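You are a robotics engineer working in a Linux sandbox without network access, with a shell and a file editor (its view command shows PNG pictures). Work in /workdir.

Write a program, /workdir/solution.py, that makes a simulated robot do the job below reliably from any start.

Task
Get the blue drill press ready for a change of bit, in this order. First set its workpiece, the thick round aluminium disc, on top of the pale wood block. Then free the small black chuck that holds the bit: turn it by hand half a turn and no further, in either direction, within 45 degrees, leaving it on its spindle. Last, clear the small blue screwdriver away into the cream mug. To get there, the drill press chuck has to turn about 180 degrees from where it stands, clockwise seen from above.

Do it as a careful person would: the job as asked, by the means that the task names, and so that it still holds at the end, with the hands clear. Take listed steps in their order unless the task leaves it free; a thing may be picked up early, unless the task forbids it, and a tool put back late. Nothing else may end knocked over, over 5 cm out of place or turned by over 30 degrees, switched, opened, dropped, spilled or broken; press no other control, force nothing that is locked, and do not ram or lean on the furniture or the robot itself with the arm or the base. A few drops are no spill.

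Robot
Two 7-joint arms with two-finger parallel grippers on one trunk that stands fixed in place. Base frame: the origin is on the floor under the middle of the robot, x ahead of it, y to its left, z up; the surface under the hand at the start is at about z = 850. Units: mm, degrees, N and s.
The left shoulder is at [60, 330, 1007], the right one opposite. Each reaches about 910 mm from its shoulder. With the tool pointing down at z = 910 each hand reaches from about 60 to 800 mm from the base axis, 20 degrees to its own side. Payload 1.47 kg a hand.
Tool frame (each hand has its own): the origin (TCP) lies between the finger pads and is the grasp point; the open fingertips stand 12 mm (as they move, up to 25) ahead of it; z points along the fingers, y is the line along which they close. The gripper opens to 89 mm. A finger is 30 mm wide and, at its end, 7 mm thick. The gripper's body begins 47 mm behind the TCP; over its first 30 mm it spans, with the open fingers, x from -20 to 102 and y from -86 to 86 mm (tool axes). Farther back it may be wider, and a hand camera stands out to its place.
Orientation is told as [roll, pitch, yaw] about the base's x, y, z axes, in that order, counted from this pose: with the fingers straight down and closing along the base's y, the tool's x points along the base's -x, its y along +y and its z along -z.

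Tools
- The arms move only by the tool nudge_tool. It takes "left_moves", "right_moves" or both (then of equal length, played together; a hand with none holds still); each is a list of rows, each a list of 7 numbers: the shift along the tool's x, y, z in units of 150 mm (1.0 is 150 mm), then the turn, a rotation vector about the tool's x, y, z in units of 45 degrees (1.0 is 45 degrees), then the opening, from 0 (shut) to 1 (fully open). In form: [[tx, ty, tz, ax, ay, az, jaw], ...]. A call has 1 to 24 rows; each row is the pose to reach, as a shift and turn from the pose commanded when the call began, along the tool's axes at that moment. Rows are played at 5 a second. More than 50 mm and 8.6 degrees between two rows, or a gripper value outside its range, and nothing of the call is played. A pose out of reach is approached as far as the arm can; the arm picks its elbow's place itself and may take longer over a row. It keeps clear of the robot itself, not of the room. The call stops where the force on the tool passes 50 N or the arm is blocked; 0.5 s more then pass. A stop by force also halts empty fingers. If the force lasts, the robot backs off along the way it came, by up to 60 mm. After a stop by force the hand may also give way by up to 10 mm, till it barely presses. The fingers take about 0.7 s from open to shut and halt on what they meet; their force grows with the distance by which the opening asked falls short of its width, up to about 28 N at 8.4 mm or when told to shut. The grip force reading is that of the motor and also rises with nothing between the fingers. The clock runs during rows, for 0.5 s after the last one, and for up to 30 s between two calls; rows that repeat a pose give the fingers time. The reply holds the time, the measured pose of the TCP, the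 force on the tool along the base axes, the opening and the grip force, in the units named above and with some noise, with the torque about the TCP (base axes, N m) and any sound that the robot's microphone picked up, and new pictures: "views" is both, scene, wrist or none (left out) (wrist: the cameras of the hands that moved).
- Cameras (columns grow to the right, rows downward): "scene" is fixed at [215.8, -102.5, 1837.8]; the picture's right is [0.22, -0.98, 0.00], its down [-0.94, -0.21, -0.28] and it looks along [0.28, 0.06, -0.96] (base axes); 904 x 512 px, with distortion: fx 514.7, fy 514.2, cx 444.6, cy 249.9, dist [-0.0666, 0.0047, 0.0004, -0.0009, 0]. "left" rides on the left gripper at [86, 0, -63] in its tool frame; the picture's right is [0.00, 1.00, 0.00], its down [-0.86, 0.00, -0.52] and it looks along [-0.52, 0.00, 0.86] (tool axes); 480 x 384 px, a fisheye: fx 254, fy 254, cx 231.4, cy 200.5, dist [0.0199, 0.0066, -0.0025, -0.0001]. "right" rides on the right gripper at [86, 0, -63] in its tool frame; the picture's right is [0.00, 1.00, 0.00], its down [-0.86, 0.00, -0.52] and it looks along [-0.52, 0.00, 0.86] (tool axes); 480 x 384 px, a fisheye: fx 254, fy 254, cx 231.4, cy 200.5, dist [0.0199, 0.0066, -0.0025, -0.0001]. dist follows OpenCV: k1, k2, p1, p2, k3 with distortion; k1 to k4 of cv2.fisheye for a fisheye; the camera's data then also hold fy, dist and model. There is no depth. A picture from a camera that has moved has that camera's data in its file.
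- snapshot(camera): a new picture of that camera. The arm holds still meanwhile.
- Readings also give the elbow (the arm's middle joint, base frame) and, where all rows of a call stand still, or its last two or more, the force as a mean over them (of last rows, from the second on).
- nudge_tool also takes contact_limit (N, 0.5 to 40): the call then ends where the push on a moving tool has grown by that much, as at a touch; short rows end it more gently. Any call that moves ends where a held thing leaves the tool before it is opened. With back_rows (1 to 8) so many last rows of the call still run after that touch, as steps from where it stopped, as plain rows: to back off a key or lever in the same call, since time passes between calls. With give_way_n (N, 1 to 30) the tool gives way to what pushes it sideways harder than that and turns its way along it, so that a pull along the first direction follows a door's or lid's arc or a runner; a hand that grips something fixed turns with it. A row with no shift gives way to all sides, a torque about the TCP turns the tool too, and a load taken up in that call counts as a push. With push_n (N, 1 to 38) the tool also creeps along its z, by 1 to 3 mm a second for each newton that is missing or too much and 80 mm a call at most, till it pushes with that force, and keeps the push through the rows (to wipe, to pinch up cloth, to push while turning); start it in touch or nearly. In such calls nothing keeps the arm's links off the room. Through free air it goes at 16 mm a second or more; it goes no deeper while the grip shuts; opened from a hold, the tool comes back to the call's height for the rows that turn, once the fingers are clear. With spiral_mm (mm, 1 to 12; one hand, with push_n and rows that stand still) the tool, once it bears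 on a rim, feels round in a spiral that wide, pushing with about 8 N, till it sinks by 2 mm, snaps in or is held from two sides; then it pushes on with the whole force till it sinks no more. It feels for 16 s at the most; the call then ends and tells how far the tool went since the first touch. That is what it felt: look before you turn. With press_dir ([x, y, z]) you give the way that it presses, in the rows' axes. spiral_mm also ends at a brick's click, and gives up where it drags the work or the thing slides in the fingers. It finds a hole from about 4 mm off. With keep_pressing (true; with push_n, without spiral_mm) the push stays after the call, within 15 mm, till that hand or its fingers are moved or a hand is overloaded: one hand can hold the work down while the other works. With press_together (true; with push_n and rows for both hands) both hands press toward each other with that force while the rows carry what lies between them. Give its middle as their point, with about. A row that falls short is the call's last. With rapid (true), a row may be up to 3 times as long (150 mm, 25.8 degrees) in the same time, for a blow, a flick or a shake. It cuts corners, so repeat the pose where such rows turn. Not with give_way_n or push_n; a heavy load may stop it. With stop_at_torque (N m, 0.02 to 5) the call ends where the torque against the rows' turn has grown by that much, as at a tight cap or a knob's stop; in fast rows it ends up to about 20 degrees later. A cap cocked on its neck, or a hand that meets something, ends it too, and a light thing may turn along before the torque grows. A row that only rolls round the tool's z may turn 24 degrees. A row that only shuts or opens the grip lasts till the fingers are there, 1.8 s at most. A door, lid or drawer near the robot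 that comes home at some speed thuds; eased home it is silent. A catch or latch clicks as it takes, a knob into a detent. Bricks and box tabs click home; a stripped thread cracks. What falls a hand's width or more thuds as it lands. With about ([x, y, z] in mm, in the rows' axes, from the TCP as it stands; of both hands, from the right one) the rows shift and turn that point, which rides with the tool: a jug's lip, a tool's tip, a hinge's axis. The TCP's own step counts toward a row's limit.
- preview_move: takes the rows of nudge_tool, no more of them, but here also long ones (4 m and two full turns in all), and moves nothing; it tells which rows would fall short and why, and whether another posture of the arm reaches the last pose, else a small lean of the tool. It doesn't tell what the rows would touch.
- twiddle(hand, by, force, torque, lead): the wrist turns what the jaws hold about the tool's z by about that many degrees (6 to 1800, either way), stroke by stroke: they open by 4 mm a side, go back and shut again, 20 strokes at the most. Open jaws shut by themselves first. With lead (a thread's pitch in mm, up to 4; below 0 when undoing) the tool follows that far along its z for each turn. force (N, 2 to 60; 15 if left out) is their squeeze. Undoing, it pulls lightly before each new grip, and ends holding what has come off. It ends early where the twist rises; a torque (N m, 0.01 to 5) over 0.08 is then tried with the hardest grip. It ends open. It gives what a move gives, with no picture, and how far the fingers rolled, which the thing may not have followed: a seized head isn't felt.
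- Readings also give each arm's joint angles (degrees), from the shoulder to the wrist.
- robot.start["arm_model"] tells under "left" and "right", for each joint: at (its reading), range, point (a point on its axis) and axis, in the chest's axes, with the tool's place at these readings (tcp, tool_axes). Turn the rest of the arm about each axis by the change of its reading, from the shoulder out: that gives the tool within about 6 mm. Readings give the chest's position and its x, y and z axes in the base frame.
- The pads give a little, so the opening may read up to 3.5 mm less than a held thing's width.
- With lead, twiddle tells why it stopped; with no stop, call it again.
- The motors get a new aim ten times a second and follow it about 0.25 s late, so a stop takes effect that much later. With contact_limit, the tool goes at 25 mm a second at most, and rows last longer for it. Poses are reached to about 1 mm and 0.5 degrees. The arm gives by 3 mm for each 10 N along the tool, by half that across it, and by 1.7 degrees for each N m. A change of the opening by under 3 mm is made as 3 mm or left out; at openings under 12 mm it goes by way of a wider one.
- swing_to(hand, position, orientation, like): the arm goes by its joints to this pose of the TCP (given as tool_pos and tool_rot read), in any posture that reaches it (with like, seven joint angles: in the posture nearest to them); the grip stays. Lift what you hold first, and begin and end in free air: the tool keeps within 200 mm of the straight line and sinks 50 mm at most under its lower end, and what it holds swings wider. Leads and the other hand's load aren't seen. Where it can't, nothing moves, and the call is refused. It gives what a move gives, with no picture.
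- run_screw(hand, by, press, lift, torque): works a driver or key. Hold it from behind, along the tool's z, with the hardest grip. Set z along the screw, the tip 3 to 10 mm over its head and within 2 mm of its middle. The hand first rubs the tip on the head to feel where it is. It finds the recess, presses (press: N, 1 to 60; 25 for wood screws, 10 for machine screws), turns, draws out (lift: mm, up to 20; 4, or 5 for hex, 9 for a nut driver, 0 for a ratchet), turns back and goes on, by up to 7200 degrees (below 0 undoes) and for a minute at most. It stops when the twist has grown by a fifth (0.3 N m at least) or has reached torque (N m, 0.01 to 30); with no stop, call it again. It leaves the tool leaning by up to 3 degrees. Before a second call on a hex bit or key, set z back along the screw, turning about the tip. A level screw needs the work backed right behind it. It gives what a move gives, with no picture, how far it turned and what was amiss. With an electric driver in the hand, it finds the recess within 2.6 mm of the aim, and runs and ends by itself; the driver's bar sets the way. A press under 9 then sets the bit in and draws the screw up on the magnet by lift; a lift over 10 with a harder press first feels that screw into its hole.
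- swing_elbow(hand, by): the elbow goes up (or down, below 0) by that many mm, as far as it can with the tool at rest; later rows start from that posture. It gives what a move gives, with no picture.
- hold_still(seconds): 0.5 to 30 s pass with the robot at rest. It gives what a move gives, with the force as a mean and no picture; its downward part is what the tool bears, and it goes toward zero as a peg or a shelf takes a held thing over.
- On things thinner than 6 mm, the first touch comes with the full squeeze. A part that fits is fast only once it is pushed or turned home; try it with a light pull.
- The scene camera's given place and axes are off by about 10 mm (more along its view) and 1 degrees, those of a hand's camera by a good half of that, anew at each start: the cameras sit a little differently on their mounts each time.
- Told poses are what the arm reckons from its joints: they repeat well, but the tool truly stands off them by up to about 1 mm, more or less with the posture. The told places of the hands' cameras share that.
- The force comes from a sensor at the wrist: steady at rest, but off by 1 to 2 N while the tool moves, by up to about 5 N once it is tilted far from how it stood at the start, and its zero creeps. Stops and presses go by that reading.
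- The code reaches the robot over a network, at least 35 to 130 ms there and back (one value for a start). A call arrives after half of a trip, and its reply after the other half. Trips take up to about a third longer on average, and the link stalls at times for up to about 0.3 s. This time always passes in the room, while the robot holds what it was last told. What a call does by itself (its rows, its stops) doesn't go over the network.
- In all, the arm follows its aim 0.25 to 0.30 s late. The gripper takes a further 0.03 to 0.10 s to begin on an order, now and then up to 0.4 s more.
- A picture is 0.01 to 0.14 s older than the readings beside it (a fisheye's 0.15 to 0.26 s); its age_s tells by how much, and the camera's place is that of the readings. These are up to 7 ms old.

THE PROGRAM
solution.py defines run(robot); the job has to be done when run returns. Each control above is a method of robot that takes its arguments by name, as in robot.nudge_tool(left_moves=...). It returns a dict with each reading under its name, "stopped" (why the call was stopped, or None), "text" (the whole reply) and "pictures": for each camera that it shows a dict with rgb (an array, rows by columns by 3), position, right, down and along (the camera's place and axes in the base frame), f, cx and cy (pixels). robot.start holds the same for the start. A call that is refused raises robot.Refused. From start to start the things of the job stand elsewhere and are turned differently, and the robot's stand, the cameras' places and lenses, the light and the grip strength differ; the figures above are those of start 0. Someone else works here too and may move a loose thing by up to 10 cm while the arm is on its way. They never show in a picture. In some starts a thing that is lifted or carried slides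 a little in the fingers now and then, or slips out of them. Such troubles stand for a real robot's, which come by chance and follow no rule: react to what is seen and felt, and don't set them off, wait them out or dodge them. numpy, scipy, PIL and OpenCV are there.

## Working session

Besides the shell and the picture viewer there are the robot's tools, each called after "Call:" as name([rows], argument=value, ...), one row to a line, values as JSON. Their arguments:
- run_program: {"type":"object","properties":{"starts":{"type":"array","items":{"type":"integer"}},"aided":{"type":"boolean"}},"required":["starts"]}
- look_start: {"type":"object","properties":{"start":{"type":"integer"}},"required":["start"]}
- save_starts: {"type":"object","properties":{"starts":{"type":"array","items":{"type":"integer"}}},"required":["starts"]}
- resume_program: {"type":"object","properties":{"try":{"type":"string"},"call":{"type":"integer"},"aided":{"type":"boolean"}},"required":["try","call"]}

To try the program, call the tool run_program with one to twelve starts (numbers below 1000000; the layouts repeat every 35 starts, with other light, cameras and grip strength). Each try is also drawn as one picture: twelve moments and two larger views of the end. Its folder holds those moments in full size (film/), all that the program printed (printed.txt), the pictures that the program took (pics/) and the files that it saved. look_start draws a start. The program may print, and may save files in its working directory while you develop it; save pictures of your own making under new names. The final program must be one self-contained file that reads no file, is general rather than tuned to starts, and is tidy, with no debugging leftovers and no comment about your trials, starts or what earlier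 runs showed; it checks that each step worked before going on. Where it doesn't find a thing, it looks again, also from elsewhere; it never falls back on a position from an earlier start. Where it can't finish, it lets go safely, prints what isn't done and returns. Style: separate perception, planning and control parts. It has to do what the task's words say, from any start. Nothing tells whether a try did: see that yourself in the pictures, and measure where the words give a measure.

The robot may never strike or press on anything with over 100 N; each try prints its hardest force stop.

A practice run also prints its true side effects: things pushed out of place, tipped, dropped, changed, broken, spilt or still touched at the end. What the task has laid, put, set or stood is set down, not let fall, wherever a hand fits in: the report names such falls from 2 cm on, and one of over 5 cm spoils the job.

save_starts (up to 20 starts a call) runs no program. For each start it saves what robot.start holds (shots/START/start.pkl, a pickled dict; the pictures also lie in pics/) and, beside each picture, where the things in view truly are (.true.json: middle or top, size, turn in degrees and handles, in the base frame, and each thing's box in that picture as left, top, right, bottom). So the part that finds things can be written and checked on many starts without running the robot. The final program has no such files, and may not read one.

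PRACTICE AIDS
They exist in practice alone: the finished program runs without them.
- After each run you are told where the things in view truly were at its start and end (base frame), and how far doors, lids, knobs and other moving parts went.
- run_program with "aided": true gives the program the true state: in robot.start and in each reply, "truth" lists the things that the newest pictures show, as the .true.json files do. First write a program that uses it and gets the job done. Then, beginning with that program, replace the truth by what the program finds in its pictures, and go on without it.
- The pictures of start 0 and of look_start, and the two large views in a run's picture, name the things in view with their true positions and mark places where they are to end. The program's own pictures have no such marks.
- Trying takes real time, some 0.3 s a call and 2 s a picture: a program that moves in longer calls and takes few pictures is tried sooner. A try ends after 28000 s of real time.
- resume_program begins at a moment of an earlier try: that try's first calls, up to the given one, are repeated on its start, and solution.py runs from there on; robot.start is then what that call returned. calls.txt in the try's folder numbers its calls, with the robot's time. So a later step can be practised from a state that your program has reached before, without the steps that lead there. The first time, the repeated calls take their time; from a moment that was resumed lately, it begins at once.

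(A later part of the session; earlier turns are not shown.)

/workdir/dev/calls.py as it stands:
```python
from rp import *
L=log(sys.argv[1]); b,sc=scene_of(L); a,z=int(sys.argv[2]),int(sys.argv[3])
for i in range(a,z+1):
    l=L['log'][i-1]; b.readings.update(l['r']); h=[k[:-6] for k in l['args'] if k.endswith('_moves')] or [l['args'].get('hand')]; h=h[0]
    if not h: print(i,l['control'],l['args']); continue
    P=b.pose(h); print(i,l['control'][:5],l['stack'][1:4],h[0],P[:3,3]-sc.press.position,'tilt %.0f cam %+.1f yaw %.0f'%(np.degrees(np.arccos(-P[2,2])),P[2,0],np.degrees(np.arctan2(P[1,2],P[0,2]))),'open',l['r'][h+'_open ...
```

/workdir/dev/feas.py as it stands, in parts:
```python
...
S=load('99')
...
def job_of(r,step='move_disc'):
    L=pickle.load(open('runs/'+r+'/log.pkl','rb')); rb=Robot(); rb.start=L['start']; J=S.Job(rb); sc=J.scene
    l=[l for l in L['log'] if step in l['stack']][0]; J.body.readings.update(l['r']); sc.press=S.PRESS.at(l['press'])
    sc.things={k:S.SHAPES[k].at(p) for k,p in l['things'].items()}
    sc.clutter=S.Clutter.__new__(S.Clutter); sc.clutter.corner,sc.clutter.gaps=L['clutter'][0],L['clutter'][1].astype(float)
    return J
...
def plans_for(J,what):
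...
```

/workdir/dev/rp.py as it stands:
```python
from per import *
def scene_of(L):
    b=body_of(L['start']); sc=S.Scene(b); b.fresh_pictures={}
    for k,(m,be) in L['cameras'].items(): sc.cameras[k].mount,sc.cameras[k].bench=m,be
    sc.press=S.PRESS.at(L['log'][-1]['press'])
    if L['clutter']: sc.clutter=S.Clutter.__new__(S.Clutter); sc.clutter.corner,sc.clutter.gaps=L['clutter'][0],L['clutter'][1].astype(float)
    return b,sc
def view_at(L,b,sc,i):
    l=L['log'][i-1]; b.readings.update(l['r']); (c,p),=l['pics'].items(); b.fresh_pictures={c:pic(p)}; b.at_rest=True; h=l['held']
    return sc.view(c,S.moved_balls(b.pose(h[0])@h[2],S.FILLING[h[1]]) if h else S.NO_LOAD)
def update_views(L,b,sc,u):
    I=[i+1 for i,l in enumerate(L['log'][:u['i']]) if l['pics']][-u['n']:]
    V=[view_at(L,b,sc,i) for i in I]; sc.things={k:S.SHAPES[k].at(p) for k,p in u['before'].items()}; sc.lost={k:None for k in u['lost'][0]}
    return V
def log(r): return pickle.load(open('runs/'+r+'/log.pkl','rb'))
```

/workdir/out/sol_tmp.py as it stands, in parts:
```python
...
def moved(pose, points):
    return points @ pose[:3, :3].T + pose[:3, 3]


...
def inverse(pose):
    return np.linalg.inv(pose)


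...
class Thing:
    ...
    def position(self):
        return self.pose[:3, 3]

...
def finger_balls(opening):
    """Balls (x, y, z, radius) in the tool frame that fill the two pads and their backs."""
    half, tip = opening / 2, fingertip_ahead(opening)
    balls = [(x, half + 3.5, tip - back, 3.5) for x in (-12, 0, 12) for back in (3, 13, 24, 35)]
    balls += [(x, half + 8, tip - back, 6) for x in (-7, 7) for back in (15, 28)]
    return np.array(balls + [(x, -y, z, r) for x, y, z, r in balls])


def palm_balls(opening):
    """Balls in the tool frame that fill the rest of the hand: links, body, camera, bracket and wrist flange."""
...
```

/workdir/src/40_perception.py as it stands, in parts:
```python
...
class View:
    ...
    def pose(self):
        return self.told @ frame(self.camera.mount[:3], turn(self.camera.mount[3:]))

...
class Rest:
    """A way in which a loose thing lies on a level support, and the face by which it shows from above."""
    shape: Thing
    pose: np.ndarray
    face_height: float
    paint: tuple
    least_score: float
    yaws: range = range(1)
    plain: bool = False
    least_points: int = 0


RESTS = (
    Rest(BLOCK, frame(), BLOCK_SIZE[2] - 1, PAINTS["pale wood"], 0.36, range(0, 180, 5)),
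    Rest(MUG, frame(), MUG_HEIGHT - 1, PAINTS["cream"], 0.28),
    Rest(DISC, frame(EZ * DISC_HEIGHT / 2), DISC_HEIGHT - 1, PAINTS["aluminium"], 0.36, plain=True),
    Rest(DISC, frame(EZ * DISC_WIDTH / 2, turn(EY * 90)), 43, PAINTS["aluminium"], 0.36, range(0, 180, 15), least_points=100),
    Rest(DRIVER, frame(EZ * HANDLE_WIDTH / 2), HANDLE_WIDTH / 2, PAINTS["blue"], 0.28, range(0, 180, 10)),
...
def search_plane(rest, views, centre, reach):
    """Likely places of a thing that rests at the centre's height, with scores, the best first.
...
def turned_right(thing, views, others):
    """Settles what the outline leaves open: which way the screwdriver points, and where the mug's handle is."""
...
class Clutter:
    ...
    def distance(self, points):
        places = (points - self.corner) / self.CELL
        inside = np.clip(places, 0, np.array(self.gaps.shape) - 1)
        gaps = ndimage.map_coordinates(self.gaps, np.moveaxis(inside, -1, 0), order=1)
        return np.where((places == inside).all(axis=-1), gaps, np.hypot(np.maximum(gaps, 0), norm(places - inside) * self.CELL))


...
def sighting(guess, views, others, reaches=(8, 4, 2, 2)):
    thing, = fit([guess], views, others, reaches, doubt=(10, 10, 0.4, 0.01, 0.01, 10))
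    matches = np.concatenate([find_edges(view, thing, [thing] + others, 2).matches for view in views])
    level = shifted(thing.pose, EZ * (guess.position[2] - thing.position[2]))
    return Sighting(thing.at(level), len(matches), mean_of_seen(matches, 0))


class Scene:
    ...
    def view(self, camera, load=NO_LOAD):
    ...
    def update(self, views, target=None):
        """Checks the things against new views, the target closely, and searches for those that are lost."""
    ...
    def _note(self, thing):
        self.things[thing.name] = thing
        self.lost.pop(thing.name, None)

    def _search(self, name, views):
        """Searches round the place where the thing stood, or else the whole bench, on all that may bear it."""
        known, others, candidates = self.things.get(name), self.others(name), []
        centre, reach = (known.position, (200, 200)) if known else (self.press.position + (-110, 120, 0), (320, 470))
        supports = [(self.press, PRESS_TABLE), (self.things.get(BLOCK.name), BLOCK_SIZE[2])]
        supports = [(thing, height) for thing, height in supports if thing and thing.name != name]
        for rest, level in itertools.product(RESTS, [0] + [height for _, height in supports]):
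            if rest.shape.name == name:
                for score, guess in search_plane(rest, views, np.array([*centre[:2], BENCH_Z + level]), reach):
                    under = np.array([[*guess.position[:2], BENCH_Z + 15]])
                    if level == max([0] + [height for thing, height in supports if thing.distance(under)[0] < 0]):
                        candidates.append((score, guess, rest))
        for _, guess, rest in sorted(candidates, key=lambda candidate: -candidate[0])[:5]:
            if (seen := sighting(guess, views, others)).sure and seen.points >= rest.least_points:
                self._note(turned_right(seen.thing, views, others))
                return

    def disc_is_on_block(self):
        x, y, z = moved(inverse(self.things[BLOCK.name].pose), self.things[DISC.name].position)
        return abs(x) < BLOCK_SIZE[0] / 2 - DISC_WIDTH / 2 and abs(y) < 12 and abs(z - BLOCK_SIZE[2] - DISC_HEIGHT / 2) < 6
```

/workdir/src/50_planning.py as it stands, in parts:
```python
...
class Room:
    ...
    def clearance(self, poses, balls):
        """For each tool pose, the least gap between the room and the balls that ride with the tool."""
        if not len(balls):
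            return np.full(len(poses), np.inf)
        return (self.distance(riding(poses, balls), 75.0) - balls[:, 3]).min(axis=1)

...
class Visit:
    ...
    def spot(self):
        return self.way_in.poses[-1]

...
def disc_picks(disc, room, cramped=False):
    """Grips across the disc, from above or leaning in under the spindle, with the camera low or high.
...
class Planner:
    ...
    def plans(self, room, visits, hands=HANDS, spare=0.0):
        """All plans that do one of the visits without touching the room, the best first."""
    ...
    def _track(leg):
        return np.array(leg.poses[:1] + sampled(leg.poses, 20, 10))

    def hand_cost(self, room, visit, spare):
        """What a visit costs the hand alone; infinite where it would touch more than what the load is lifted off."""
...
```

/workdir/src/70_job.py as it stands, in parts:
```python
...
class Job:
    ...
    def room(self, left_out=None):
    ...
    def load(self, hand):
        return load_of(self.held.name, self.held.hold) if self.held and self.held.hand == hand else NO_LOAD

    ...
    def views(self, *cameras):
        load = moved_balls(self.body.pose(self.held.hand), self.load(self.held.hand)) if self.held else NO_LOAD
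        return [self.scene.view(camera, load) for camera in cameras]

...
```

Call:
resume_program(try="012_start25", call=106)

```text
start 25: the program ran to its end; ended at 154 s after 2 calls; force stops 0; side effects: puck tipped; picture: runs/028_start25/film.png
truly, at the start (base frame, mm): aluminium paperweight middle [840.0, -80.0, 897.0], turned 90.0 degrees; wood block middle [552.0, -270.0, 871.0], turned -77.0 degrees; drill press chuck middle [840.0, -80.0, 1002.0], turned to 0.0 degrees (shut 0.0, open 360.0); trimmer screwdriver middle [657.0, -154.0, 856.0], turned -46.0 degrees; mug middle [654.0, 280.0, 897.0], turned -72.0 degrees
truly, at the end (base frame, mm): aluminium paperweight middle [560.0, -183.0, 905.0], turned 55.0 degrees; wood block middle [559.0, -184.0, 871.0], turned -77.0 degrees; drill press chuck middle [840.0, -80.0, 1002.0], turned to 0.0 degrees (shut 0.0, open 360.0); trimmer screwdriver middle [657.0, -154.0, 856.0], turned -46.0 degrees; mug middle [654.0, 280.0, 897.0], turned -72.0 degrees; drill press feed handle middle [802.0, -109.0, 1060.0], slid to -0.0 (shut 0.0, open 52.0); drill press power switch middle [788.0, -80.0, 1142.0], turned to -24.0 degrees (shut -24.0, open 24.0); jack adapter middle [729.0, 145.0, 854.0], turned 127.0 degrees
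truly, parts that move: drill press chuck turns from 0 (shut) to 360 (open) degrees: 0 at the start, 0 to 0 on the way, 0 at the end; drill press feed handle slides from 0 (shut) to 52 (open) mm: -0 at the start, -0 to -0 on the way, -0 at the end; drill press power switch turns from -24 (shut) to 24 (open) degrees: -24 at the start, -24 to -24 on the way, -24 at the end
```

```bash
cd /workdir && export OMP_NUM_THREADS=1 && python3 - <<'E'
p='src/40_perception.py'; s=open(p).read()
s=s.replace('''    """A way in which a loose thing lies on a level support, and the face by which it shows from above."""
''','''    """A way in which a loose thing lies on a level support, and the face by which it shows from above.

    A faint one is easily mistaken, and counts only where it shows at length in the hands' views."""
''')
s=s.replace("    least_points: int = 0\n","    faint: bool = False\n")
s=s.replace('''PAINTS["aluminium"], 0.36, range(0, 180, 15), least_points=100),''','''PAINTS["aluminium"], 0.2, range(0, 180, 15), faint=True),''')
old=s[s.index("        for rest, level in itertools.product(RESTS"):s.index("    def disc_is_on_block")]
new='''        for rest, level in itertools.product(RESTS, [0] + [height for _, height in supports]):
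            telling = [view for view in views if view.fisheye or not rest.faint]
            if rest.shape.name == name and telling:
                for score, guess in search_plane(rest, telling, np.array([*centre[:2], BENCH_Z + level]), reach):
                    under = np.array([[*guess.position[:2], BENCH_Z + 15]])
                    if level == max([0] + [height for thing, height in supports if thing.distance(under)[0] < 0]):
                        candidates.append((score, guess, telling, rest.faint))
        for _, guess, telling, faint in sorted(candidates, key=lambda candidate: -candidate[0])[:8]:
            seen = sighting(guess, telling, others)
            if seen.sure and (not faint or seen.points >= 100 and seen.match > 0.72):
                self._note(turned_right(seen.thing, views, others))
                return

'''
s=s.replace(old,new)
open(p,'w').write(s)
E
cat > dev/d4.py <<'E'
from rp import *
import os
for r in sys.argv[1:]:
    r=os.path.basename(r); L=log(r); b,sc=scene_of(L); n=0; out=[]
    for u in L['up']:
        if 'disc' in u['lost'][0] and u['stack'][0]=='find' and n<7:
            n+=1; V=update_views(L,b,sc,u); sc.update(V,u['target']); d=u['after'].get('disc') if 'disc' not in u['lost'][1] else None
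            e=None if 'disc' in sc.lost else sc.things['disc']
            if d is not None or e is not None: print(r,u['i'],len(V),'old',None if d is None else d[:3,3].round(),'new',e and e.position.round(),flush=True)
            if e is not None and d is None: pickle.dump(e.pose,open(f'out/pose_{r}.pkl','wb'))
E
python3 dev/d4.py runs/024_* runs/017_* runs/018_* runs/020_* 
cat > dev/d5.py <<'E'
from feas import *
for r in sys.argv[1:]:
    J=job_of(r); sc=J.scene; L=pickle.load(open('runs/'+r+'/log.pkl','rb')); l=L['log'][-1]
    sc.things={k:S.SHAPES[k].at(p) for k,p in l['things'].items()}; sc.things['disc']=S.DISC.at(pickle.load(open(f'out/pose_{r}.pkl','rb')))
    p=plans_for(J,'disc'); print(r,len(p),p and (p[0].hand,p[0].visit.kind,p[0].cost), len(J.planner.plans(J.room('disc'),S.disc_picks(sc.things['disc'],J.room('disc'),True))))
E
python3 dev/d5.py 024_start19 024_start34
```

```text
024_start18 85 2 old [444. -88. 862.] new [444. -88. 862.]
024_start19 90 4 old None new [ 408. -193.  876.]
024_start19 99 6 old None new [ 408. -193.  876.]
024_start19 104 8 old None new [ 408. -193.  876.]
024_start19 108 10 old None new [ 408. -193.  876.]
024_start19 114 12 old None new [ 408. -193.  876.]
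024_start22 78 2 old [ 485. -188.  905.] new [ 485. -188.  905.]
024_start24 75 2 old [410. -58. 862.] new [410. -58. 862.]
024_start28 75 2 old [591.   6. 862.] new [591.   6. 862.]
024_start29 70 1 old [355.  45. 862.] new [355.  45. 862.]
024_start29 85 1 old [326.  65. 862.] new [326.  65. 862.]
024_start29 152 2 old [433. -35. 905.] new [433. -35. 905.]
024_start30 85 1 old [836. -50. 897.] new [836. -50. 897.]
024_start30 115 2 old [ 657. -173.  862.] new [ 657. -173.  862.]
024_start31 87 4 old [623.  47. 876.] new [623.  47. 876.]
024_start33 72 1 old [ 660. -124.  897.] new [ 660. -124.  897.]
024_start34 94 4 old None new [637. -64. 876.]
024_start34 103 6 old None new [637. -64. 876.]
024_start34 108 8 old None new [637. -64. 876.]
024_start34 115 10 old None new [637. -64. 876.]
024_start34 119 12 old None new [637. -64. 876.]
017_start2 74 2 old [506.  -2. 862.] new [506.  -2. 862.]
017_start2 98 2 old [468.  27. 862.] new [468.  27. 862.]
017_start3 75 1 old [ 490. -190.  862.] new [ 490. -190.  862.]
017_start4 94 2 old [775. -59. 897.] new [775. -59. 897.]
017_start4 121 2 old [642. -99. 862.] new [642. -99. 862.]
017_start5 77 2 old [ 674. -132.  862.] new [ 674. -132.  862.]
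017_start6 69 1 old [ 582. -152.  897.] new [ 582. -152.  897.]
017_start6 90 2 old [ 494. -129.  862.] new [ 494. -129.  862.]
017_start6 112 2 old [ 499. -135.  862.] new [ 499. -135.  862.]
017_start7 73 2 old [ 573. -157.  897.] new [ 573. -157.  897.]
017_start7 109 2 old [ 455. -212.  862.] new [ 455. -212.  862.]
017_start7 134 2 old [ 344. -245.  862.] new [ 344. -245.  862.]
018_start11 198 4 old None new [414. 132. 876.]
018_start11 207 6 old None new [415. 132. 876.]
018_start11 217 8 old None new [415. 132. 876.]
018_start11 221 10 old None new [414. 132. 876.]
018_start11 233 12 old None new [414. 132. 876.]
020_start11 70 1 old [651. -58. 897.] new [651. -58. 897.]
020_start11 133 4 old None new [490. 122. 876.]
020_start11 142 6 old [490. 122. 876.] new [490. 122. 876.]
020_start11 168 2 old [430.  69. 862.] new [430.  69. 862.]
020_start12 115 2 old [595.  68. 876.] new None
020_start16 107 2 old [421. -24. 876.] new None
024_start19 45 ('left', (50, 0, 0), np.float64(7.004308282650941)) 1224
024_start34 0 [] 0
```

```bash
cd /workdir && export OMP_NUM_THREADS=1 && cat > dev/d6.py <<'E'
from feas import *
r='024_start34'
J=job_of(r); sc=J.scene; L=pickle.load(open('runs/'+r+'/log.pkl','rb')); l=L['log'][-1]
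sc.things={k:S.SHAPES[k].at(p) for k,p in l['things'].items()}; d=sc.things['disc']=S.DISC.at(pickle.load(open(f'out/pose_{r}.pkl','rb')))
np.set_printoptions(precision=1)
print(S.moved(S.inverse(sc.things['block'].pose),d.position), S.inverse(sc.things['block'].pose)[:3,:3]@d.pose[:3,2])
room=J.room('disc'); V=S.disc_picks(d,room,True); print(len(V))
for v in V[::9]:
    o=[]
    for leg in(v.way_in,v.way_out):
        t=J.planner._track(leg); o+=[room.clearance(t,S.palm_balls(leg.opening)).min(),room.clearance(t,S.finger_balls(leg.opening)).min(),room.clearance(t,leg.load).min(),room.clearance(t,leg.load)[0]]
    print(v.kind,v.spot[:3,2].round(2),np.array(o),J.planner.hand_cost(room,v,0))
E
python3 dev/d6.py
```

```text
[94.8  7.9 26. ] [1. 0. 0.]
163
(30, 0, 12) [-0.5 -0.7 -0.5] [-10.   11.8   inf   inf -20.1   9.7   1.    1. ] inf
(45, 0, 0) [-0.4 -0.6 -0.7] [ -2.7  -8.3   inf   inf  -2.7 -10.  -17.    1. ] inf
(45, 180, 3) [-0.4 -0.6 -0.7] [  5.8  -2.8   inf   inf   5.8  -4.5 -12.6   1. ] inf
(54, 0, 0) [-0.4 -0.5 -0.8] [34.  11.   inf  inf 34.   9.1  1.   1. ] 1.9333333333333331
(54, 0, 6) [ 0.4  0.5 -0.8] [  6.3  -5.8   inf   inf   3.4 -11.7   1.    1. ] inf
(54, 180, 0) [-0.4 -0.5 -0.8] [-27.5  11.    inf   inf -27.5   9.1   1.    1. ] inf
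(60, 0, 0) [-0.3 -0.4 -0.9] [12.4 10.9  inf  inf 12.4  9.7  1.   1. ] 3.831335986817457
(60, 0, 0) [ 0.3  0.4 -0.9] [  4.5  -5.7   inf   inf   1.4 -11.7   1.    1. ] inf
(60, 180, 0) [-0.3 -0.4 -0.9] [  8.4  10.9   inf   inf -19.9   9.7   1.    1. ] inf
(60, 180, 0) [-0.3 -0.4 -0.9] [-37.3  10.9   inf   inf -37.3   9.5  -0.8   1. ] inf
(66, 0, 0) [-0.2 -0.3 -0.9] [ 33.7   0.9   inf   inf  31.3  -1.2 -17.    1. ] inf
(66, 0, 0) [ 0.2  0.3 -0.9] [  8.   -5.7   inf   inf   4.9 -11.7 -12.6   1. ] inf
(66, 180, 0) [-0.2 -0.3 -0.9] [34.  10.5  inf  inf 32.   9.5  1.   1. ] 1.9333333333333331
(66, 180, 0) [ 0.2  0.3 -0.9] [  8.   -5.7   inf   inf   4.9 -11.7   1.    1. ] inf
(72, 0, 0) [-0.2 -0.2 -0.9] [32.2 10.1  inf  inf 30.   9.3  1.   1. ] 1.9333333333333331
(72, 0, 0) [ 0.2  0.2 -0.9] [-17.1  -5.7   inf   inf -17.1 -11.7   1.    1. ] inf
(72, 180, 0) [-0.2 -0.2 -0.9] [19.6 10.1  inf  inf 23.6  9.3  1.   1. ] 1.8679772844600229
(72, 180, 0) [ 0.2  0.2 -0.9] [ 11.1  -5.7   inf   inf   8.1 -11.7 -28.    1. ] inf
(72, 180, 0) [ 0.2  0.2 -0.9] [ 11.1  -5.7   inf   inf   8.1 -11.7  -0.8   1. ] inf
```

```bash
cd /workdir && export OMP_NUM_THREADS=1 && python3 - <<'E'
import pickle,glob,numpy as np,os
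np.set_printoptions(precision=0,suppress=True)
for p in sorted(glob.glob('runs/*/log.pkl')):
    L=pickle.load(open(p,'rb')); log=L['log']
    for i,l in enumerate(log):
        s=l['r'].get('stopped') or ''
        if 'left the tool' in s and l['control']=='nudge_tool' and '_moves' in ''.join(l['args']):
            h=[k[:-6] for k in l['args'] if k.endswith('_moves')][0]; rows=np.array(l['args'][h+'_moves'])
            if len(rows)>2 and rows[0,6]<0.62: 
                g=[k for k in log[:i] if 'set_jaw' in k['stack'][:1] or len(k['args'].get(h+'_moves',[]))==2][-1]
                print(p[5:-8],i+1,l['stack'][1:5],s[:18],'of',len(rows),'moved',np.array(l['r'][h+'_tool_pos'])-g['r'][h+'_tool_pos'],'dt %.1f'%(l['r']['time']-g['r']['time']))
E
python3 dev/calls.py 024_start30 56 104 | cut -c1-170 | grep -v "snapshot\|hold_still"
```

```text
57 nudge ['glide', 'reach', 'advance'] r [-40.5  15.9 101.2] tilt 50 cam -0.8 yaw -20 open 78.1 F [ 0.1 -0.2  0.3]  t89
61 nudge ['glide', 'back_out', 'persist'] r [-111.3   39.9  136.4] tilt 50 cam -0.8 yaw -20 open 78.1 F [ 0.4  0.  -0.2]  t94
64 nudge ['travel', 'park', 'enter'] r [-111.    39.8  136.6] tilt 50 cam -0.8 yaw -20 open 89.0 F [0.3 0.2 0. ]  t103
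65 swing ['travel', 'park', 'enter'] r [-150.     3.9  268.9] tilt 49 cam -0.6 yaw -13 open 89.0 F [ 0.2 -0.1 -0.2]  t104
66 swing ['travel', 'park', 'enter'] r [-303.6 -410.6  364.1] tilt 36 cam -0.5 yaw -66 open 89.0 F [0.  0.3 0.5]  t106
67 swing ['travel', 'park', 'enter'] r [-620.4 -518.9  350.2] tilt 0 cam +0.0 yaw 33 open 89.0 F [ 0.3 -0.1 -0.3]  t107
68 nudge ['travel', 'enter', '_enter'] l [-619.3  681.2  349.8] tilt 0 cam -0.0 yaw 90 open 64.0 F [-0.4 -0.1 -0.3]  t109
69 swing ['travel', 'enter', '_enter'] l [-391.7  608.9  406.8] tilt 26 cam -0.3 yaw 38 open 64.0 F [-0.6  0.1  0.1]  t110
70 swing ['travel', 'enter', '_enter'] l [-220.6  416.6  442.9] tilt 47 cam -0.3 yaw 10 open 64.0 F [-0.4  0.3  0.1]  t112
71 swing ['travel', 'enter', '_enter'] l [-85.5 220.2 263.9] tilt 50 cam +0.4 yaw -21 open 64.0 F [-0.8  0.3  0.1]  t114
72 swing ['travel', 'enter', '_enter'] l [-66.5  88.7 133.4] tilt 66 cam +0.9 yaw -40 open 64.0 F [-0.3  0.1  0.3]  t116
76 nudge ['glide', 'reach', 'advance'] l [-12.4  42.3  87.4] tilt 66 cam +0.9 yaw -40 open 64.0 F [-0.1 -0.2  0.6]  t120
80 nudge ['glide', 'reach', 'grip'] l [19.2 15.4 63.8] tilt 66 cam +0.9 yaw -40 open 64.0 F [-0.7  0.7  0.1]  t125
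81 nudge ['grip', 'pick', 'bring'] l [19.  15.3 64. ] tilt 66 cam +0.9 yaw -40 open 51.2 F [-1.   0.4  0.4]  t126
82 nudge ['glide', 'reach', 'advance'] l [-38.8  63.   83. ] tilt 66 cam +0.9 yaw -40 open 35.8 F [ 0.1 -0.2  0.2] stopped in row 10 (left hand): the held thing left the 
83 nudge ['glide', 'back_out', 'persist'] l [-58.   78.4  86.4] tilt 66 cam +0.9 yaw -40 open 35.8 F [-0.3 -0.1 -0.5]  t130
86 nudge ['travel', 'park', 'enter'] l [-57.7  78.6  86.6] tilt 66 cam +0.9 yaw -40 open 89.0 F [-0.2 -0.1 -0.1]  t137
87 swing ['travel', 'park', 'enter'] l [-85.2 172.9 321. ] tilt 56 cam +0.8 yaw -44 open 89.0 F [-0.5 -0.1 -0.4]  t139
88 swing ['travel', 'park', 'enter'] l [-234.   545.2  307.1] tilt 22 cam +0.4 yaw 1 open 89.0 F [0.  0.2 0. ]  t142
89 swing ['travel', 'park', 'enter'] l [-618.4  680.8  350.4] tilt 0 cam -0.0 yaw 165 open 89.0 F [ 0.1  0.1 -0.1]  t144
90 nudge ['travel', 'enter', '_enter'] r [-619.7 -519.2  350.2] tilt 0 cam +0.0 yaw 60 open 78.1 F [ 0.2 -0.3 -0.1]  t145
91 swing ['travel', 'enter', '_enter'] r [-371.5 -401.8  279.3] tilt 27 cam -0.4 yaw -105 open 78.1 F [0.  0.5 0.1]  t147
92 swing ['travel', 'enter', '_enter'] r [-263.1 -114.   110. ] tilt 38 cam -0.5 yaw -73 open 78.1 F [0.2 0.8 0.6]  t148
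93 swing ['travel', 'enter', '_enter'] r [-119.6   52.5  136.8] tilt 50 cam -0.8 yaw -10 open 78.1 F [0.  0.1 0.2]  t150
97 nudge ['glide', 'reach', 'advance'] r [-45.4  38.8 100.7] tilt 50 cam -0.8 yaw -10 open 78.1 F [ 0.3 -0.4  0.1]  t154
101 nudge ['glide', 'reach', 'grip'] r [-10.9  31.8  66.5] tilt 50 cam -0.8 yaw -10 open 78.1 F [0.3 0.1 0.5]  t158
102 nudge ['grip', 'pick', 'bring'] r [-11.1  32.2  66.9] tilt 50 cam -0.8 yaw -10 open 53.8 F [ 0.1 -0.1  0.5]  t159
103 nudge ['glide', 'reach', 'advance'] r [-109.7   50.    89.9] tilt 50 cam -0.8 yaw -10 open 53.8 F [ 0.4  0.1 -0.6]  t163
104 nudge ['glide', 'reach', 'advance'] r [-156.4  -46.3  101.3] tilt 50 cam -0.8 yaw -26 open 53.8 F [ 0.3  0.4 -0.9]  t166Traceback (most recent call last):
  File "<stdin>", line 4, in <module>
TypeError: list indices must be integers or slices, not str
```

```bash
cd /workdir && export OMP_NUM_THREADS=1 && python3 - <<'E'
import pickle,glob,numpy as np,os
np.set_printoptions(precision=0,suppress=True)
for p in sorted(glob.glob('runs/*/log.pkl')):
    L=pickle.load(open(p,'rb')); log=L['log'] if isinstance(L,dict) else L
    for i,l in enumerate(log):
      try:
        s=l['r'].get('stopped') or ''
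        if 'left the tool' in s and l['control']=='nudge_tool' and '_moves' in ''.join(l['args']):
            h=[k[:-6] for k in l['args'] if k.endswith('_moves')][0]; rows=np.array(l['args'][h+'_moves'])
            if len(rows)>2 and rows[0,6]<0.62: 
                g=[k for k in log[:i] if len(k['args'].get(h+'_moves',[]))==2][-1]
                print(p[5:-8],i+1,l['stack'][1:5],s[:18],'of',len(rows),'moved',np.array(l['r'][h+'_tool_pos'])-g['r'][h+'_tool_pos'],'dt %.1f'%(l['r']['time']-g['r']['time']))
      except Exception as e: pass
E
```

```text
011_start10 62 ['reach', 'leave', 'pick', 'move_disc'] stopped in row 10  of 12 moved [-72.  26.  32.] dt 2.4
011_start11 66 ['reach', 'leave', 'pick', 'move_disc'] stopped in row 9 ( of 12 moved [-63.  23.  26.] dt 2.3
011_start13 65 ['reach', 'leave', 'pick', 'move_disc'] stopped in row 9 ( of 12 moved [-67.  24.  29.] dt 2.2
012_start21 64 ['reach', 'leave', 'pick', 'move_disc'] stopped in row 11  of 12 moved [-78.  28.  35.] dt 2.7
012_start23 61 ['reach', 'leave', 'pick', 'move_disc'] stopped in row 9 ( of 12 moved [-64.  23.  28.] dt 2.4
012_start25 62 ['reach', 'leave', 'pick', 'move_disc'] stopped in row 12  of 12 moved [-95.  35.  45.] dt 3.1
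012_start25 77 ['reach', 'leave', 'pick', 'move_disc'] stopped in row 9 ( of 12 moved [-55.  32.  24.] dt 2.2
012_start27 75 ['reach', 'carry', 'place', 'move_disc'] stopped in row 6 ( of 12 moved [-124.  -21.   49.] dt 5.6
015_start13 65 ['reach', 'advance', 'leave', 'pick'] stopped in row 11  of 11 moved [-87.  50.  23.] dt 2.7
017_start2 87 ['glide', 'reach', 'advance', 'leave'] stopped in row 7 ( of 7 moved [-42.  36.  20.] dt 2.3
017_start6 81 ['glide', 'reach', 'advance', 'leave'] stopped in row 9 ( of 11 moved [-54.  45.  19.] dt 2.1
017_start7 63 ['glide', 'reach', 'advance', 'leave'] stopped in row 11  of 11 moved [-95.  34.  23.] dt 2.8
018_start12 124 ['glide', 'reach', 'advance', 'leave'] stopped in row 5 ( of 11 moved [-14.  19.  12.] dt 1.5
018_start14 65 ['glide', 'reach', 'advance', 'leave'] stopped in row 11  of 11 moved [-87.  50.  23.] dt 3.0
020_start11 67 ['glide', 'reach', 'advance', 'leave'] stopped in row 12  of 12 moved [-80.  47.  21.] dt 2.8
020_start11 155 ['glide', 'reach', 'advance', 'carry'] stopped in row 16  of 24 moved [-67. -52.  46.] dt 7.4
024_start29 82 ['glide', 'reach', 'advance', 'leave'] stopped in row 10  of 13 moved [-56.  32.  27.] dt 2.5
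024_start29 142 ['glide', 'reach', 'advance', 'turn_disc_over'] stopped in row 5 ( of 24 moved [-0. -2. 24.] dt 1.5
024_start30 82 ['glide', 'reach', 'advance', 'leave'] stopped in row 10  of 12 moved [-58.  48.  19.] dt 2.6
024_start33 70 ['glide', 'back_out', 'persist', 'run'] stopped in row 6 ( of 7 moved [-49.  14.   2.] dt 2.7
```

```bash
cd /workdir && wc -l src/*.py && cat dev/build.sh && cat solution.py && cat src/70_job.py
```

```text
  121 src/10_geometry.py
  173 src/20_shapes.py
  125 src/30_robot_model.py
  555 src/40_perception.py
  495 src/50_planning.py
  105 src/60_control.py
  433 src/70_job.py
 2007 total
cd /workdir
case $1 in
 log) cat src/*.py dev/log.py > solution.py;;
 fault) (cat src/*.py dev/log.py; echo "_MODE='$2'; _SEED=${3:-0}"; cat dev/fault.py) > solution.py;;
 final) cat src/*.py > solution.py;;
esac
python3 -m py_compile solution.py && wc -l solution.py
def run(robot):
    robot.hold_still(seconds=0.5)
    robot.snapshot(camera="scene")
# ======================================================================================================================
# The job
# ======================================================================================================================

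HALF_TURN = 180.0
SQUEEZE = 16.0
WIDTHS = {DISC.name: DISC_WIDTH, DRIVER.name: HANDLE_WIDTH}


@dataclass
class Held:
    hand: str
    name: str
    hold: np.ndarray
    setbacks: int = 0


class Job:
    def __init__(self, robot):
        self.body = Body(robot)
        self.scene = Scene(self.body)
        self.planner = Planner(self.body.arms, self.body.joints)
        self.held = None
        self.parked = set()
        self.way_back = {}
        self.survey_turns = itertools.cycle((0, 18, -18))
        self.disc_was_lost, self.turnovers = False, 0
        self.turned, self.chuck_left_at = 0.0, None

    def run(self):
        steps = [("find the things", self.survey),
                 ("set the disc on the block", self.move_disc),
                 ("turn the chuck half a turn", self.turn_chuck),
                 ("put the screwdriver into the mug", self.stow_driver),
                 ("check that all still holds", self.review)]
        while steps and self.persist(steps[0][1]):
            steps.pop(0)
        if self.held and not self.persist(self.put_aside, 3):
            self.persist(self.let_go, 1)
        self.persist(self.park_both)
        print("Not done: " + "; ".join(words for words, _ in steps) if steps else "Done.")

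    def persist(self, step, tries=10):
        """Repeats a step from free air until it has worked."""
        for _ in range(tries):
            try:
                self.back_out()
                step()
                return True
            except Trouble as trouble:
                print(f"{step.__name__}: {trouble}")
        return False

    # ---- Getting about ----

    def room(self, left_out=None):
        scene = self.scene
        if not scene.press:
            return Room([UNSEEN.at(upright((620, 0, BENCH_Z)))])
        things = [scene.press, BACKDROP.at(scene.press.pose)]
        if not scene.clutter:
            return Room(things + [UNSEEN.at(scene.press.pose)])
        if scene.driver_stowed:
            things.append(DRIVER_IN_MUG.at(scene.things[MUG.name].pose))
        return Room(things + [thing for name, thing in scene.things.items() if name != left_out], scene.clutter)

    def load(self, hand):
        return load_of(self.held.name, self.held.hold) if self.held and self.held.hand == hand else NO_LOAD

    def travel(self, plans):
        """Takes the arm to the entry of the best plan that it can get to."""
        for plan in plans[:12]:
            hand, loaded = plan.hand, len(self.load(plan.hand))
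            opening = self.body.opening(hand) if loaded else plan.visit.way_in.opening
            route = self.planner.route(self.room(), hand, self.body.joints(hand), plan.first, opening, self.load(hand))
            if route is not None:
                self.parked.discard(hand)
                if not loaded:
                    self.body.set_jaw(hand, opening)
                try:
                    self.body.swing(hand, route)
                except PostureMissed as miss:
                    self.check_grip()
                    self.planner.shunned[hand].append(miss.joints)
                    raise
                return plan
        raise Trouble("no clear way")

    def park(self, hand):
        if hand not in self.parked and not len(self.load(hand)):
            self.travel(self.planner.plans(self.room(), rest_visits(hand), [hand]))
            self.parked.add(hand)

    def park_both(self):
        for hand in HANDS:
            self.park(hand)

    def enter(self, plans):
        """Clears the other arm away and goes to a plan's entry."""
        if not plans:
            raise Trouble("no way to reach it")
        self.park(other_hand(plans[0].hand))
        return self.travel([plan for plan in plans if plan.hand == plans[0].hand])

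    def carry(self, visits):
        """Takes what is held to a visit's entry, gently along straight lines if the arm can."""
        hand, room, plans = self.held.hand, self.room(), self.placings(visits)
        inland = moved(self.scene.press.pose, -EX * 250)
        self.park(other_hand(hand))
        for plan in list({id(plan.visit): plan for plan in plans}.values())[:25]:
            way = self.planner.carry(room, hand, self.body.aim(hand), plan.visit, inland)
            if way:
                self.advance(hand, way, step=14, angle=4)
                return plan
        return self.enter(plans)

    def advance(self, hand, poses, **manner):
        try:
            self.body.reach(hand, poses, **manner)
        finally:
            self.check_grip()

    def approach(self, plan, target=None):
        """Follows the way in up to its last stretch. Looks at each halt, and goes along with small shifts of the target."""
        hand, visit, planned_for = plan.hand, plan.visit, self.scene.things.get(target)
        for stage in range(len(visit.way_in.poses) - 1):
            if stage:
                self.advance(hand, [visit.way_in.poses[stage]], step=15, touch=8 if self.held else None)
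            self.scene.update(self.views(hand, "scene"), target)
            self.check_grip()
            if target in self.scene.lost:
                self.planner.shunned[hand].append(plan.first)
                raise Trouble(f"the {target} is not seen where it was")
            way_so_far = visit.way_in.poses[:stage + 1]
            if target:
                visit = plan.visit.carried(self.scene.things[target].pose @ inverse(planned_for.pose))
            distance, angle = gap_between(visit.spot, plan.visit.spot)
            if distance > 10 or angle > 10:
                raise Trouble(f"the {target} has moved")
            if not np.isfinite(self.planner.hand_cost(self.room(None if self.held else target), visit, -2.5)):
                raise Trouble("something is in the way")
            self.way_back[hand] = (way_so_far + [visit.way_in.poses[stage + 1]])[::-1]
        return visit

    def leave(self, hand, visit):
        self.way_back[hand] = visit.way_out.poses
        self.advance(hand, visit.way_out.poses[1:], step=12)
        del self.way_back[hand]

    def back_out(self):
        """Returns the hands to free air."""
        for hand in list(self.way_back):
            self.body.glide(hand, rest_of(self.way_back.pop(hand), self.body.pose(hand)), step=12, touch=25)
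        self.check_grip()

    def check_grip(self):
        held = self.held
        if held and self.body.opening(held.hand) < WIDTHS[held.name] * 0.9 - 4:
            self.held = None
            self.scene.lost[held.name] = self.body.pose(held.hand)[:3, 3] * (1, 1, 0) + EZ * BENCH_Z
            raise Trouble(f"the {held.name} slipped out")

    # ---- Looking ----

    def views(self, *cameras):
        load = moved_balls(self.body.pose(self.held.hand), self.load(self.held.hand)) if self.held else NO_LOAD
        return [self.scene.view(camera, load) for camera in cameras]

    def look_from(self, visits, hands):
        """Takes one of the hands to one of the looks, and tells what its camera sees there."""
        plan = self.enter(self.planner.plans(self.room(), visits, hands, spare=15))
        return self.views(plan.hand)

    def survey(self):
        scene, views, aside = self.scene, [], next(self.survey_turns)
        if not scene.press:
            scene.spot_press(self.views(*CAMERAS))
        for hand in HANDS:
            if not scene.press:
                ahead = look_visits(np.array([600, 0, BENCH_Z]), aside + np.array([0, 20, -20]), (10, 0, 20), (500, 560))
                scene.spot_press(self.look_from(ahead, [hand]) + self.views("scene"))
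        if not scene.press:
            raise Trouble("no drill press is seen")
        for hand in HANDS[::-1]:
            for visits in survey_visits(scene.press, hand, aside):
                views += self.look_from(visits, [hand])
        self.park_both()
        scene.take_stock(views, *self.views("scene"))

    def find(self, *names):
        """Makes sure of the places of things, looking from more and more sides for any that is lost."""
        busy = [self.held.hand] if self.held else []
        self.scene.update(self.views("scene", *busy))
        for name in names:
            views = []
            for visits in search_visits(self.scene.press, self.scene.lost[name]) if name in self.scene.lost else ():
                try:
                    views += self.look_from(visits, [hand for hand in HANDS if hand not in busy])
                except Trouble:
                    continue
                views += self.views("scene")
                self.scene.update(views, name)
                if name not in self.scene.lost:
                    break
            if name in self.scene.lost:
                raise Trouble(f"the {name} is not to be found")

    # ---- Picking and placing ----

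    def choose(self, name, picks, places):
        """The pick plans whose hold also allows a placing, the cheapest pair first."""
        room, pairs = self.room(name), {}
        plans = self.planner.plans(room, picks)
        for plan in plans:
            key, here = (plan.hand, plan.visit.kind), self.body.joints(plan.hand)
            if key not in pairs and sum(map(np.isfinite, pairs.values())) < 5:
                after = self.planner.plans(room, places(plan.visit.hold), [plan.hand])
                pairs[key] = min((place.cost + (travel(plan.last, place.first) - travel(here, place.first)) / 2
                                  for place in after), default=np.inf)
        plans = [replace(plan, cost=plan.cost + pairs.get((plan.hand, plan.visit.kind), np.inf)) for plan in plans]
        return sorted((plan for plan in plans if np.isfinite(plan.cost)), key=lambda plan: plan.cost)

    def bring(self, name, picks, places, target):
        """Takes a thing to its target and tells by which hand. If its grip won't do there, it is laid out and taken anew."""
        def suitable(thing, cramped=False):
            return self.choose(name, picks(thing, self.room(name), cramped), places)

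        if self.held:
            self.held.setbacks += 1
            if self.held.setbacks % 3 == 0:
                self.put_aside()
        if not self.held:
            thing, room = self.scene.things[name], self.room(name)
            self.pick(name, suitable(thing) or suitable(thing, True) or self.planner.plans(room, picks(thing, room, True)))
        if not self.placings(places(self.held.hold)):
            self.lay_out(suitable)
            self.pick(name, suitable(self.scene.things[name]))
        return self.place(places(self.held.hold), target)

    def placings(self, visits):
        """Plans for the hand that holds something; its grip may lie a little off the one that was planned."""
        room, hands = self.room(), [self.held.hand]
        return self.planner.plans(room, visits, hands) or self.planner.plans(room, visits, hands, spare=-1.5)

    def lay_out(self, suitable):
        """Lays what is held on the bench, in a pose for which there are suitable picks."""
        tried = []
        for plan in self.placings(self.bench_places(self.held.name, self.held.hold)):
            lying = plan.visit.spot @ self.held.hold
            if len(tried) < 12 and all(np.greater(gap_between(lying, pose), (80, 40)).any() for pose in tried):
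                tried.append(lying)
                if suitable(SHAPES[self.held.name].at(lying)):
                    self.place([plan.visit])
                    return
        raise Trouble("no free spot to change the grip")

    def pick(self, name, plans):
        plan = self.enter(plans)
        visit = self.approach(plan, name)
        self.grip(plan, name, visit.spot, visit.spot @ visit.hold)
        self.leave(plan.hand, visit)

    def grip(self, plan, name, spot, lying):
        """Goes the last stretch to a spot and shuts the fingers on a thing that lies in the given pose."""
        try:
            self.body.reach(plan.hand, [spot], step=5, touch=8)
            width = self.body.set_jaw(plan.hand, WIDTHS[name] - SQUEEZE)
            if not -5 < width - WIDTHS[name] < 3:
                raise Trouble(f"the fingers closed to {width:.0f} mm at the {name}")
        except Trouble:
            self.body.set_jaw(plan.hand, plan.visit.way_in.opening)
            self.planner.shunned[plan.hand].append(plan.first)
            self.scene.lost[name] = lying[:3, 3]
            raise
        self.held = Held(plan.hand, name, inverse(self.body.pose(plan.hand)) @ lying)
        del self.scene.things[name]

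    def place(self, visits, target=None):
        """Carries what is held to a visit and sets it down there."""
        hand = self.held.hand
        visit = self.approach(self.carry(visits), target)
        self.set_down(visit.spot, visit.way_out.opening, target)
        if target == MUG.name:
            self.doubt_driver()
        self.leave(hand, visit.carried(frame(self.body.pose(hand)[:3, 3] - visit.spot[:3, 3])))
        return hand

    def set_down(self, spot, opening, support=None):
        """Lowers what is held towards a spot until it touches, and lets go."""
        held = self.held
        touched = self.body.glide(held.hand, [shifted(spot, -EZ * 12)], step=1.5, touch=4)
        self.check_grip()
        if not touched:
            if support:
                self.scene.lost[support] = self.scene.things[support].position
            raise Trouble(f"the {held.name} found no support")
        self.scene.things[held.name], self.held = SHAPES[held.name].at(spot @ held.hold), None
        self.body.set_jaw(held.hand, opening)

    def bench_places(self, name, hold):
        return set_downs(name, hold, WIDTHS[name], free_spots(self.room(name), self.scene.press, name)[:400], leans=(0, -10, 10))

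    def put_aside(self):
        if self.held:
            self.place(self.bench_places(self.held.name, self.held.hold))

    def let_go(self):
        """Lowers what is held onto whatever is below it."""
        if self.held:
            hand, width, start = self.held.hand, WIDTHS[self.held.name], self.body.pose(self.held.hand)
            self.body.glide(hand, [shifted(start, EZ * (BENCH_Z - start[2, 3]))], step=4, touch=4)
            self.held = None
            self.body.set_jaw(hand, width + 20)
            self.body.glide(hand, [start], touch=25)

    # ---- The steps ----

    def move_disc(self):
        """Sets the disc on the block; after a fall, it also sees to it that the disc lies the right way up."""
        self.set_disc_on_block()
        while self.disc_was_lost and self.turnovers < 4 and self.disc_is_face_down():
            self.turnovers += 1
            self.turn_disc_over()
            self.set_disc_on_block()
        self.disc_was_lost = False

    def set_disc_on_block(self):
        def places(hold):
            return disc_places(self.scene.things[BLOCK.name], hold)

        self.disc_was_lost |= DISC.name in self.scene.lost
        self.find(BLOCK.name, DISC.name)
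        if not self.held and self.scene.disc_is_on_block():
            return
        hand = self.bring(DISC.name, disc_picks, places, BLOCK.name)
        self.scene.update(self.views(hand, "scene"), DISC.name)
        if DISC.name in self.scene.lost or not self.scene.disc_is_on_block():
            raise Trouble("the disc is not seen in the middle of the block")

    def disc_is_face_down(self):
        """Looks for the gleam of the chamfer from several sides."""
        disc, dull = self.scene.things[DISC.name], 0
        for visits in close_looks(disc.position):
            try:
                view, = self.look_from(visits, HANDS)
            except Trouble:
                continue
            if (seen := sighting(disc, [view], self.scene.others(DISC.name))).sure:
                if chamfer_gleam(seen.thing, view) > 0.1:
                    return False
                dull += 1
            if dull == 3:
                break
        return dull > 1

    def turn_disc_over(self):
        def turnovers(disc):
            return self.planner.plans(self.room(DISC.name), disc_turnovers(disc))

        if not turnovers(self.scene.things[DISC.name]):
            picks = disc_picks(self.scene.things[DISC.name], self.room(DISC.name))
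            self.pick(DISC.name, self.choose(DISC.name, picks, functools.partial(self.bench_places, DISC.name)))
            self.lay_out(turnovers)
        plan = self.enter(turnovers(self.scene.things[DISC.name]))
        hand, way = plan.hand, self.approach(plan, DISC.name).way_out
        try:
            for roll, hold in zip((way.poses[:6], way.poses[6:12]), plan.visit.kind):
                self.grip(plan, DISC.name, roll[0], roll[0] @ hold)
                self.advance(hand, roll[1:-1], step=10, angle=5)
                self.set_down(roll[-1], way.opening)
        finally:
            self.way_back[hand] = retreat(self.body.aim(hand))
        self.back_out()
        self.scene.update(self.views(hand, "scene"), DISC.name)

    def turn_chuck(self):
        self.find()
        plan = self.enter(self.planner.plans(self.room(), chuck_visits(self.scene.press)))
        hand, (stroke,), visit = plan.hand, plan.visit.kind, self.approach(plan)
        pivot, grip = self.scene.press.position, visit.spot
        self.body.reach(hand, [grip], step=5, touch=8)
        while self.turned < HALF_TURN - CHUCK_FLAT / 2:
            self.body.reach(hand, [grip])
            try:
                self.stroke(hand, [swung(grip, pivot, -EZ * angle) for angle in np.linspace(0, stroke, 7)[1:]])
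            finally:
                self.body.set_jaw(hand, visit.way_in.opening)
                self.way_back[hand] = [backed(self.body.aim(hand), by) for by in (0, 45, 120)]
        self.back_out()

    def stroke(self, hand, arc):
        """Grips the chuck and turns it along an arc. The pads square it to its nearest flat, which is counted too."""
        width = self.body.set_jaw(hand, 0)
        if abs(width - CHUCK_WIDTH) > 6:
            raise Trouble(f"the fingers closed to {width:.0f} mm at the chuck")
        gripped_at = closing_yaw(self.body.pose(hand))
        if self.chuck_left_at is not None:
            self.turned += wrapped(self.chuck_left_at - gripped_at, CHUCK_FLAT)
        stopped = self.body.glide(hand, arc, twist=1.2)
        self.chuck_left_at = closing_yaw(self.body.pose(hand))
        self.turned += wrapped(gripped_at - self.chuck_left_at)
        if stopped or abs(self.body.opening(hand) - width) > 4:
            raise Trouble(f"the chuck did not follow ({stopped})")

    def stow_driver(self):
        def places(hold):
            return driver_places(self.scene.things[MUG.name], hold)

        self.find(MUG.name, DRIVER.name)
        if self.scene.driver_stowed:
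            return
        hand = self.bring(DRIVER.name, driver_picks, places, MUG.name)
        self.scene.update(self.views(hand))
        self.find(DRIVER.name)
        if not self.scene.driver_stowed:
            raise Trouble("the screwdriver is not in the mug")

    def doubt_driver(self):
        """Takes the screwdriver for lost until it is seen in the mug."""
        self.scene.things.pop(DRIVER.name, None)
        self.scene.lost[DRIVER.name] = self.scene.things[MUG.name].position
        self.scene.driver_stowed = False

    def review(self):
        """With the hands clear, looks whether both things are still in their places, and puts right what isn't."""
        self.park_both()
        self.move_disc()
        self.doubt_driver()
        self.stow_driver()


def run(robot):
    Job(robot).run()
```

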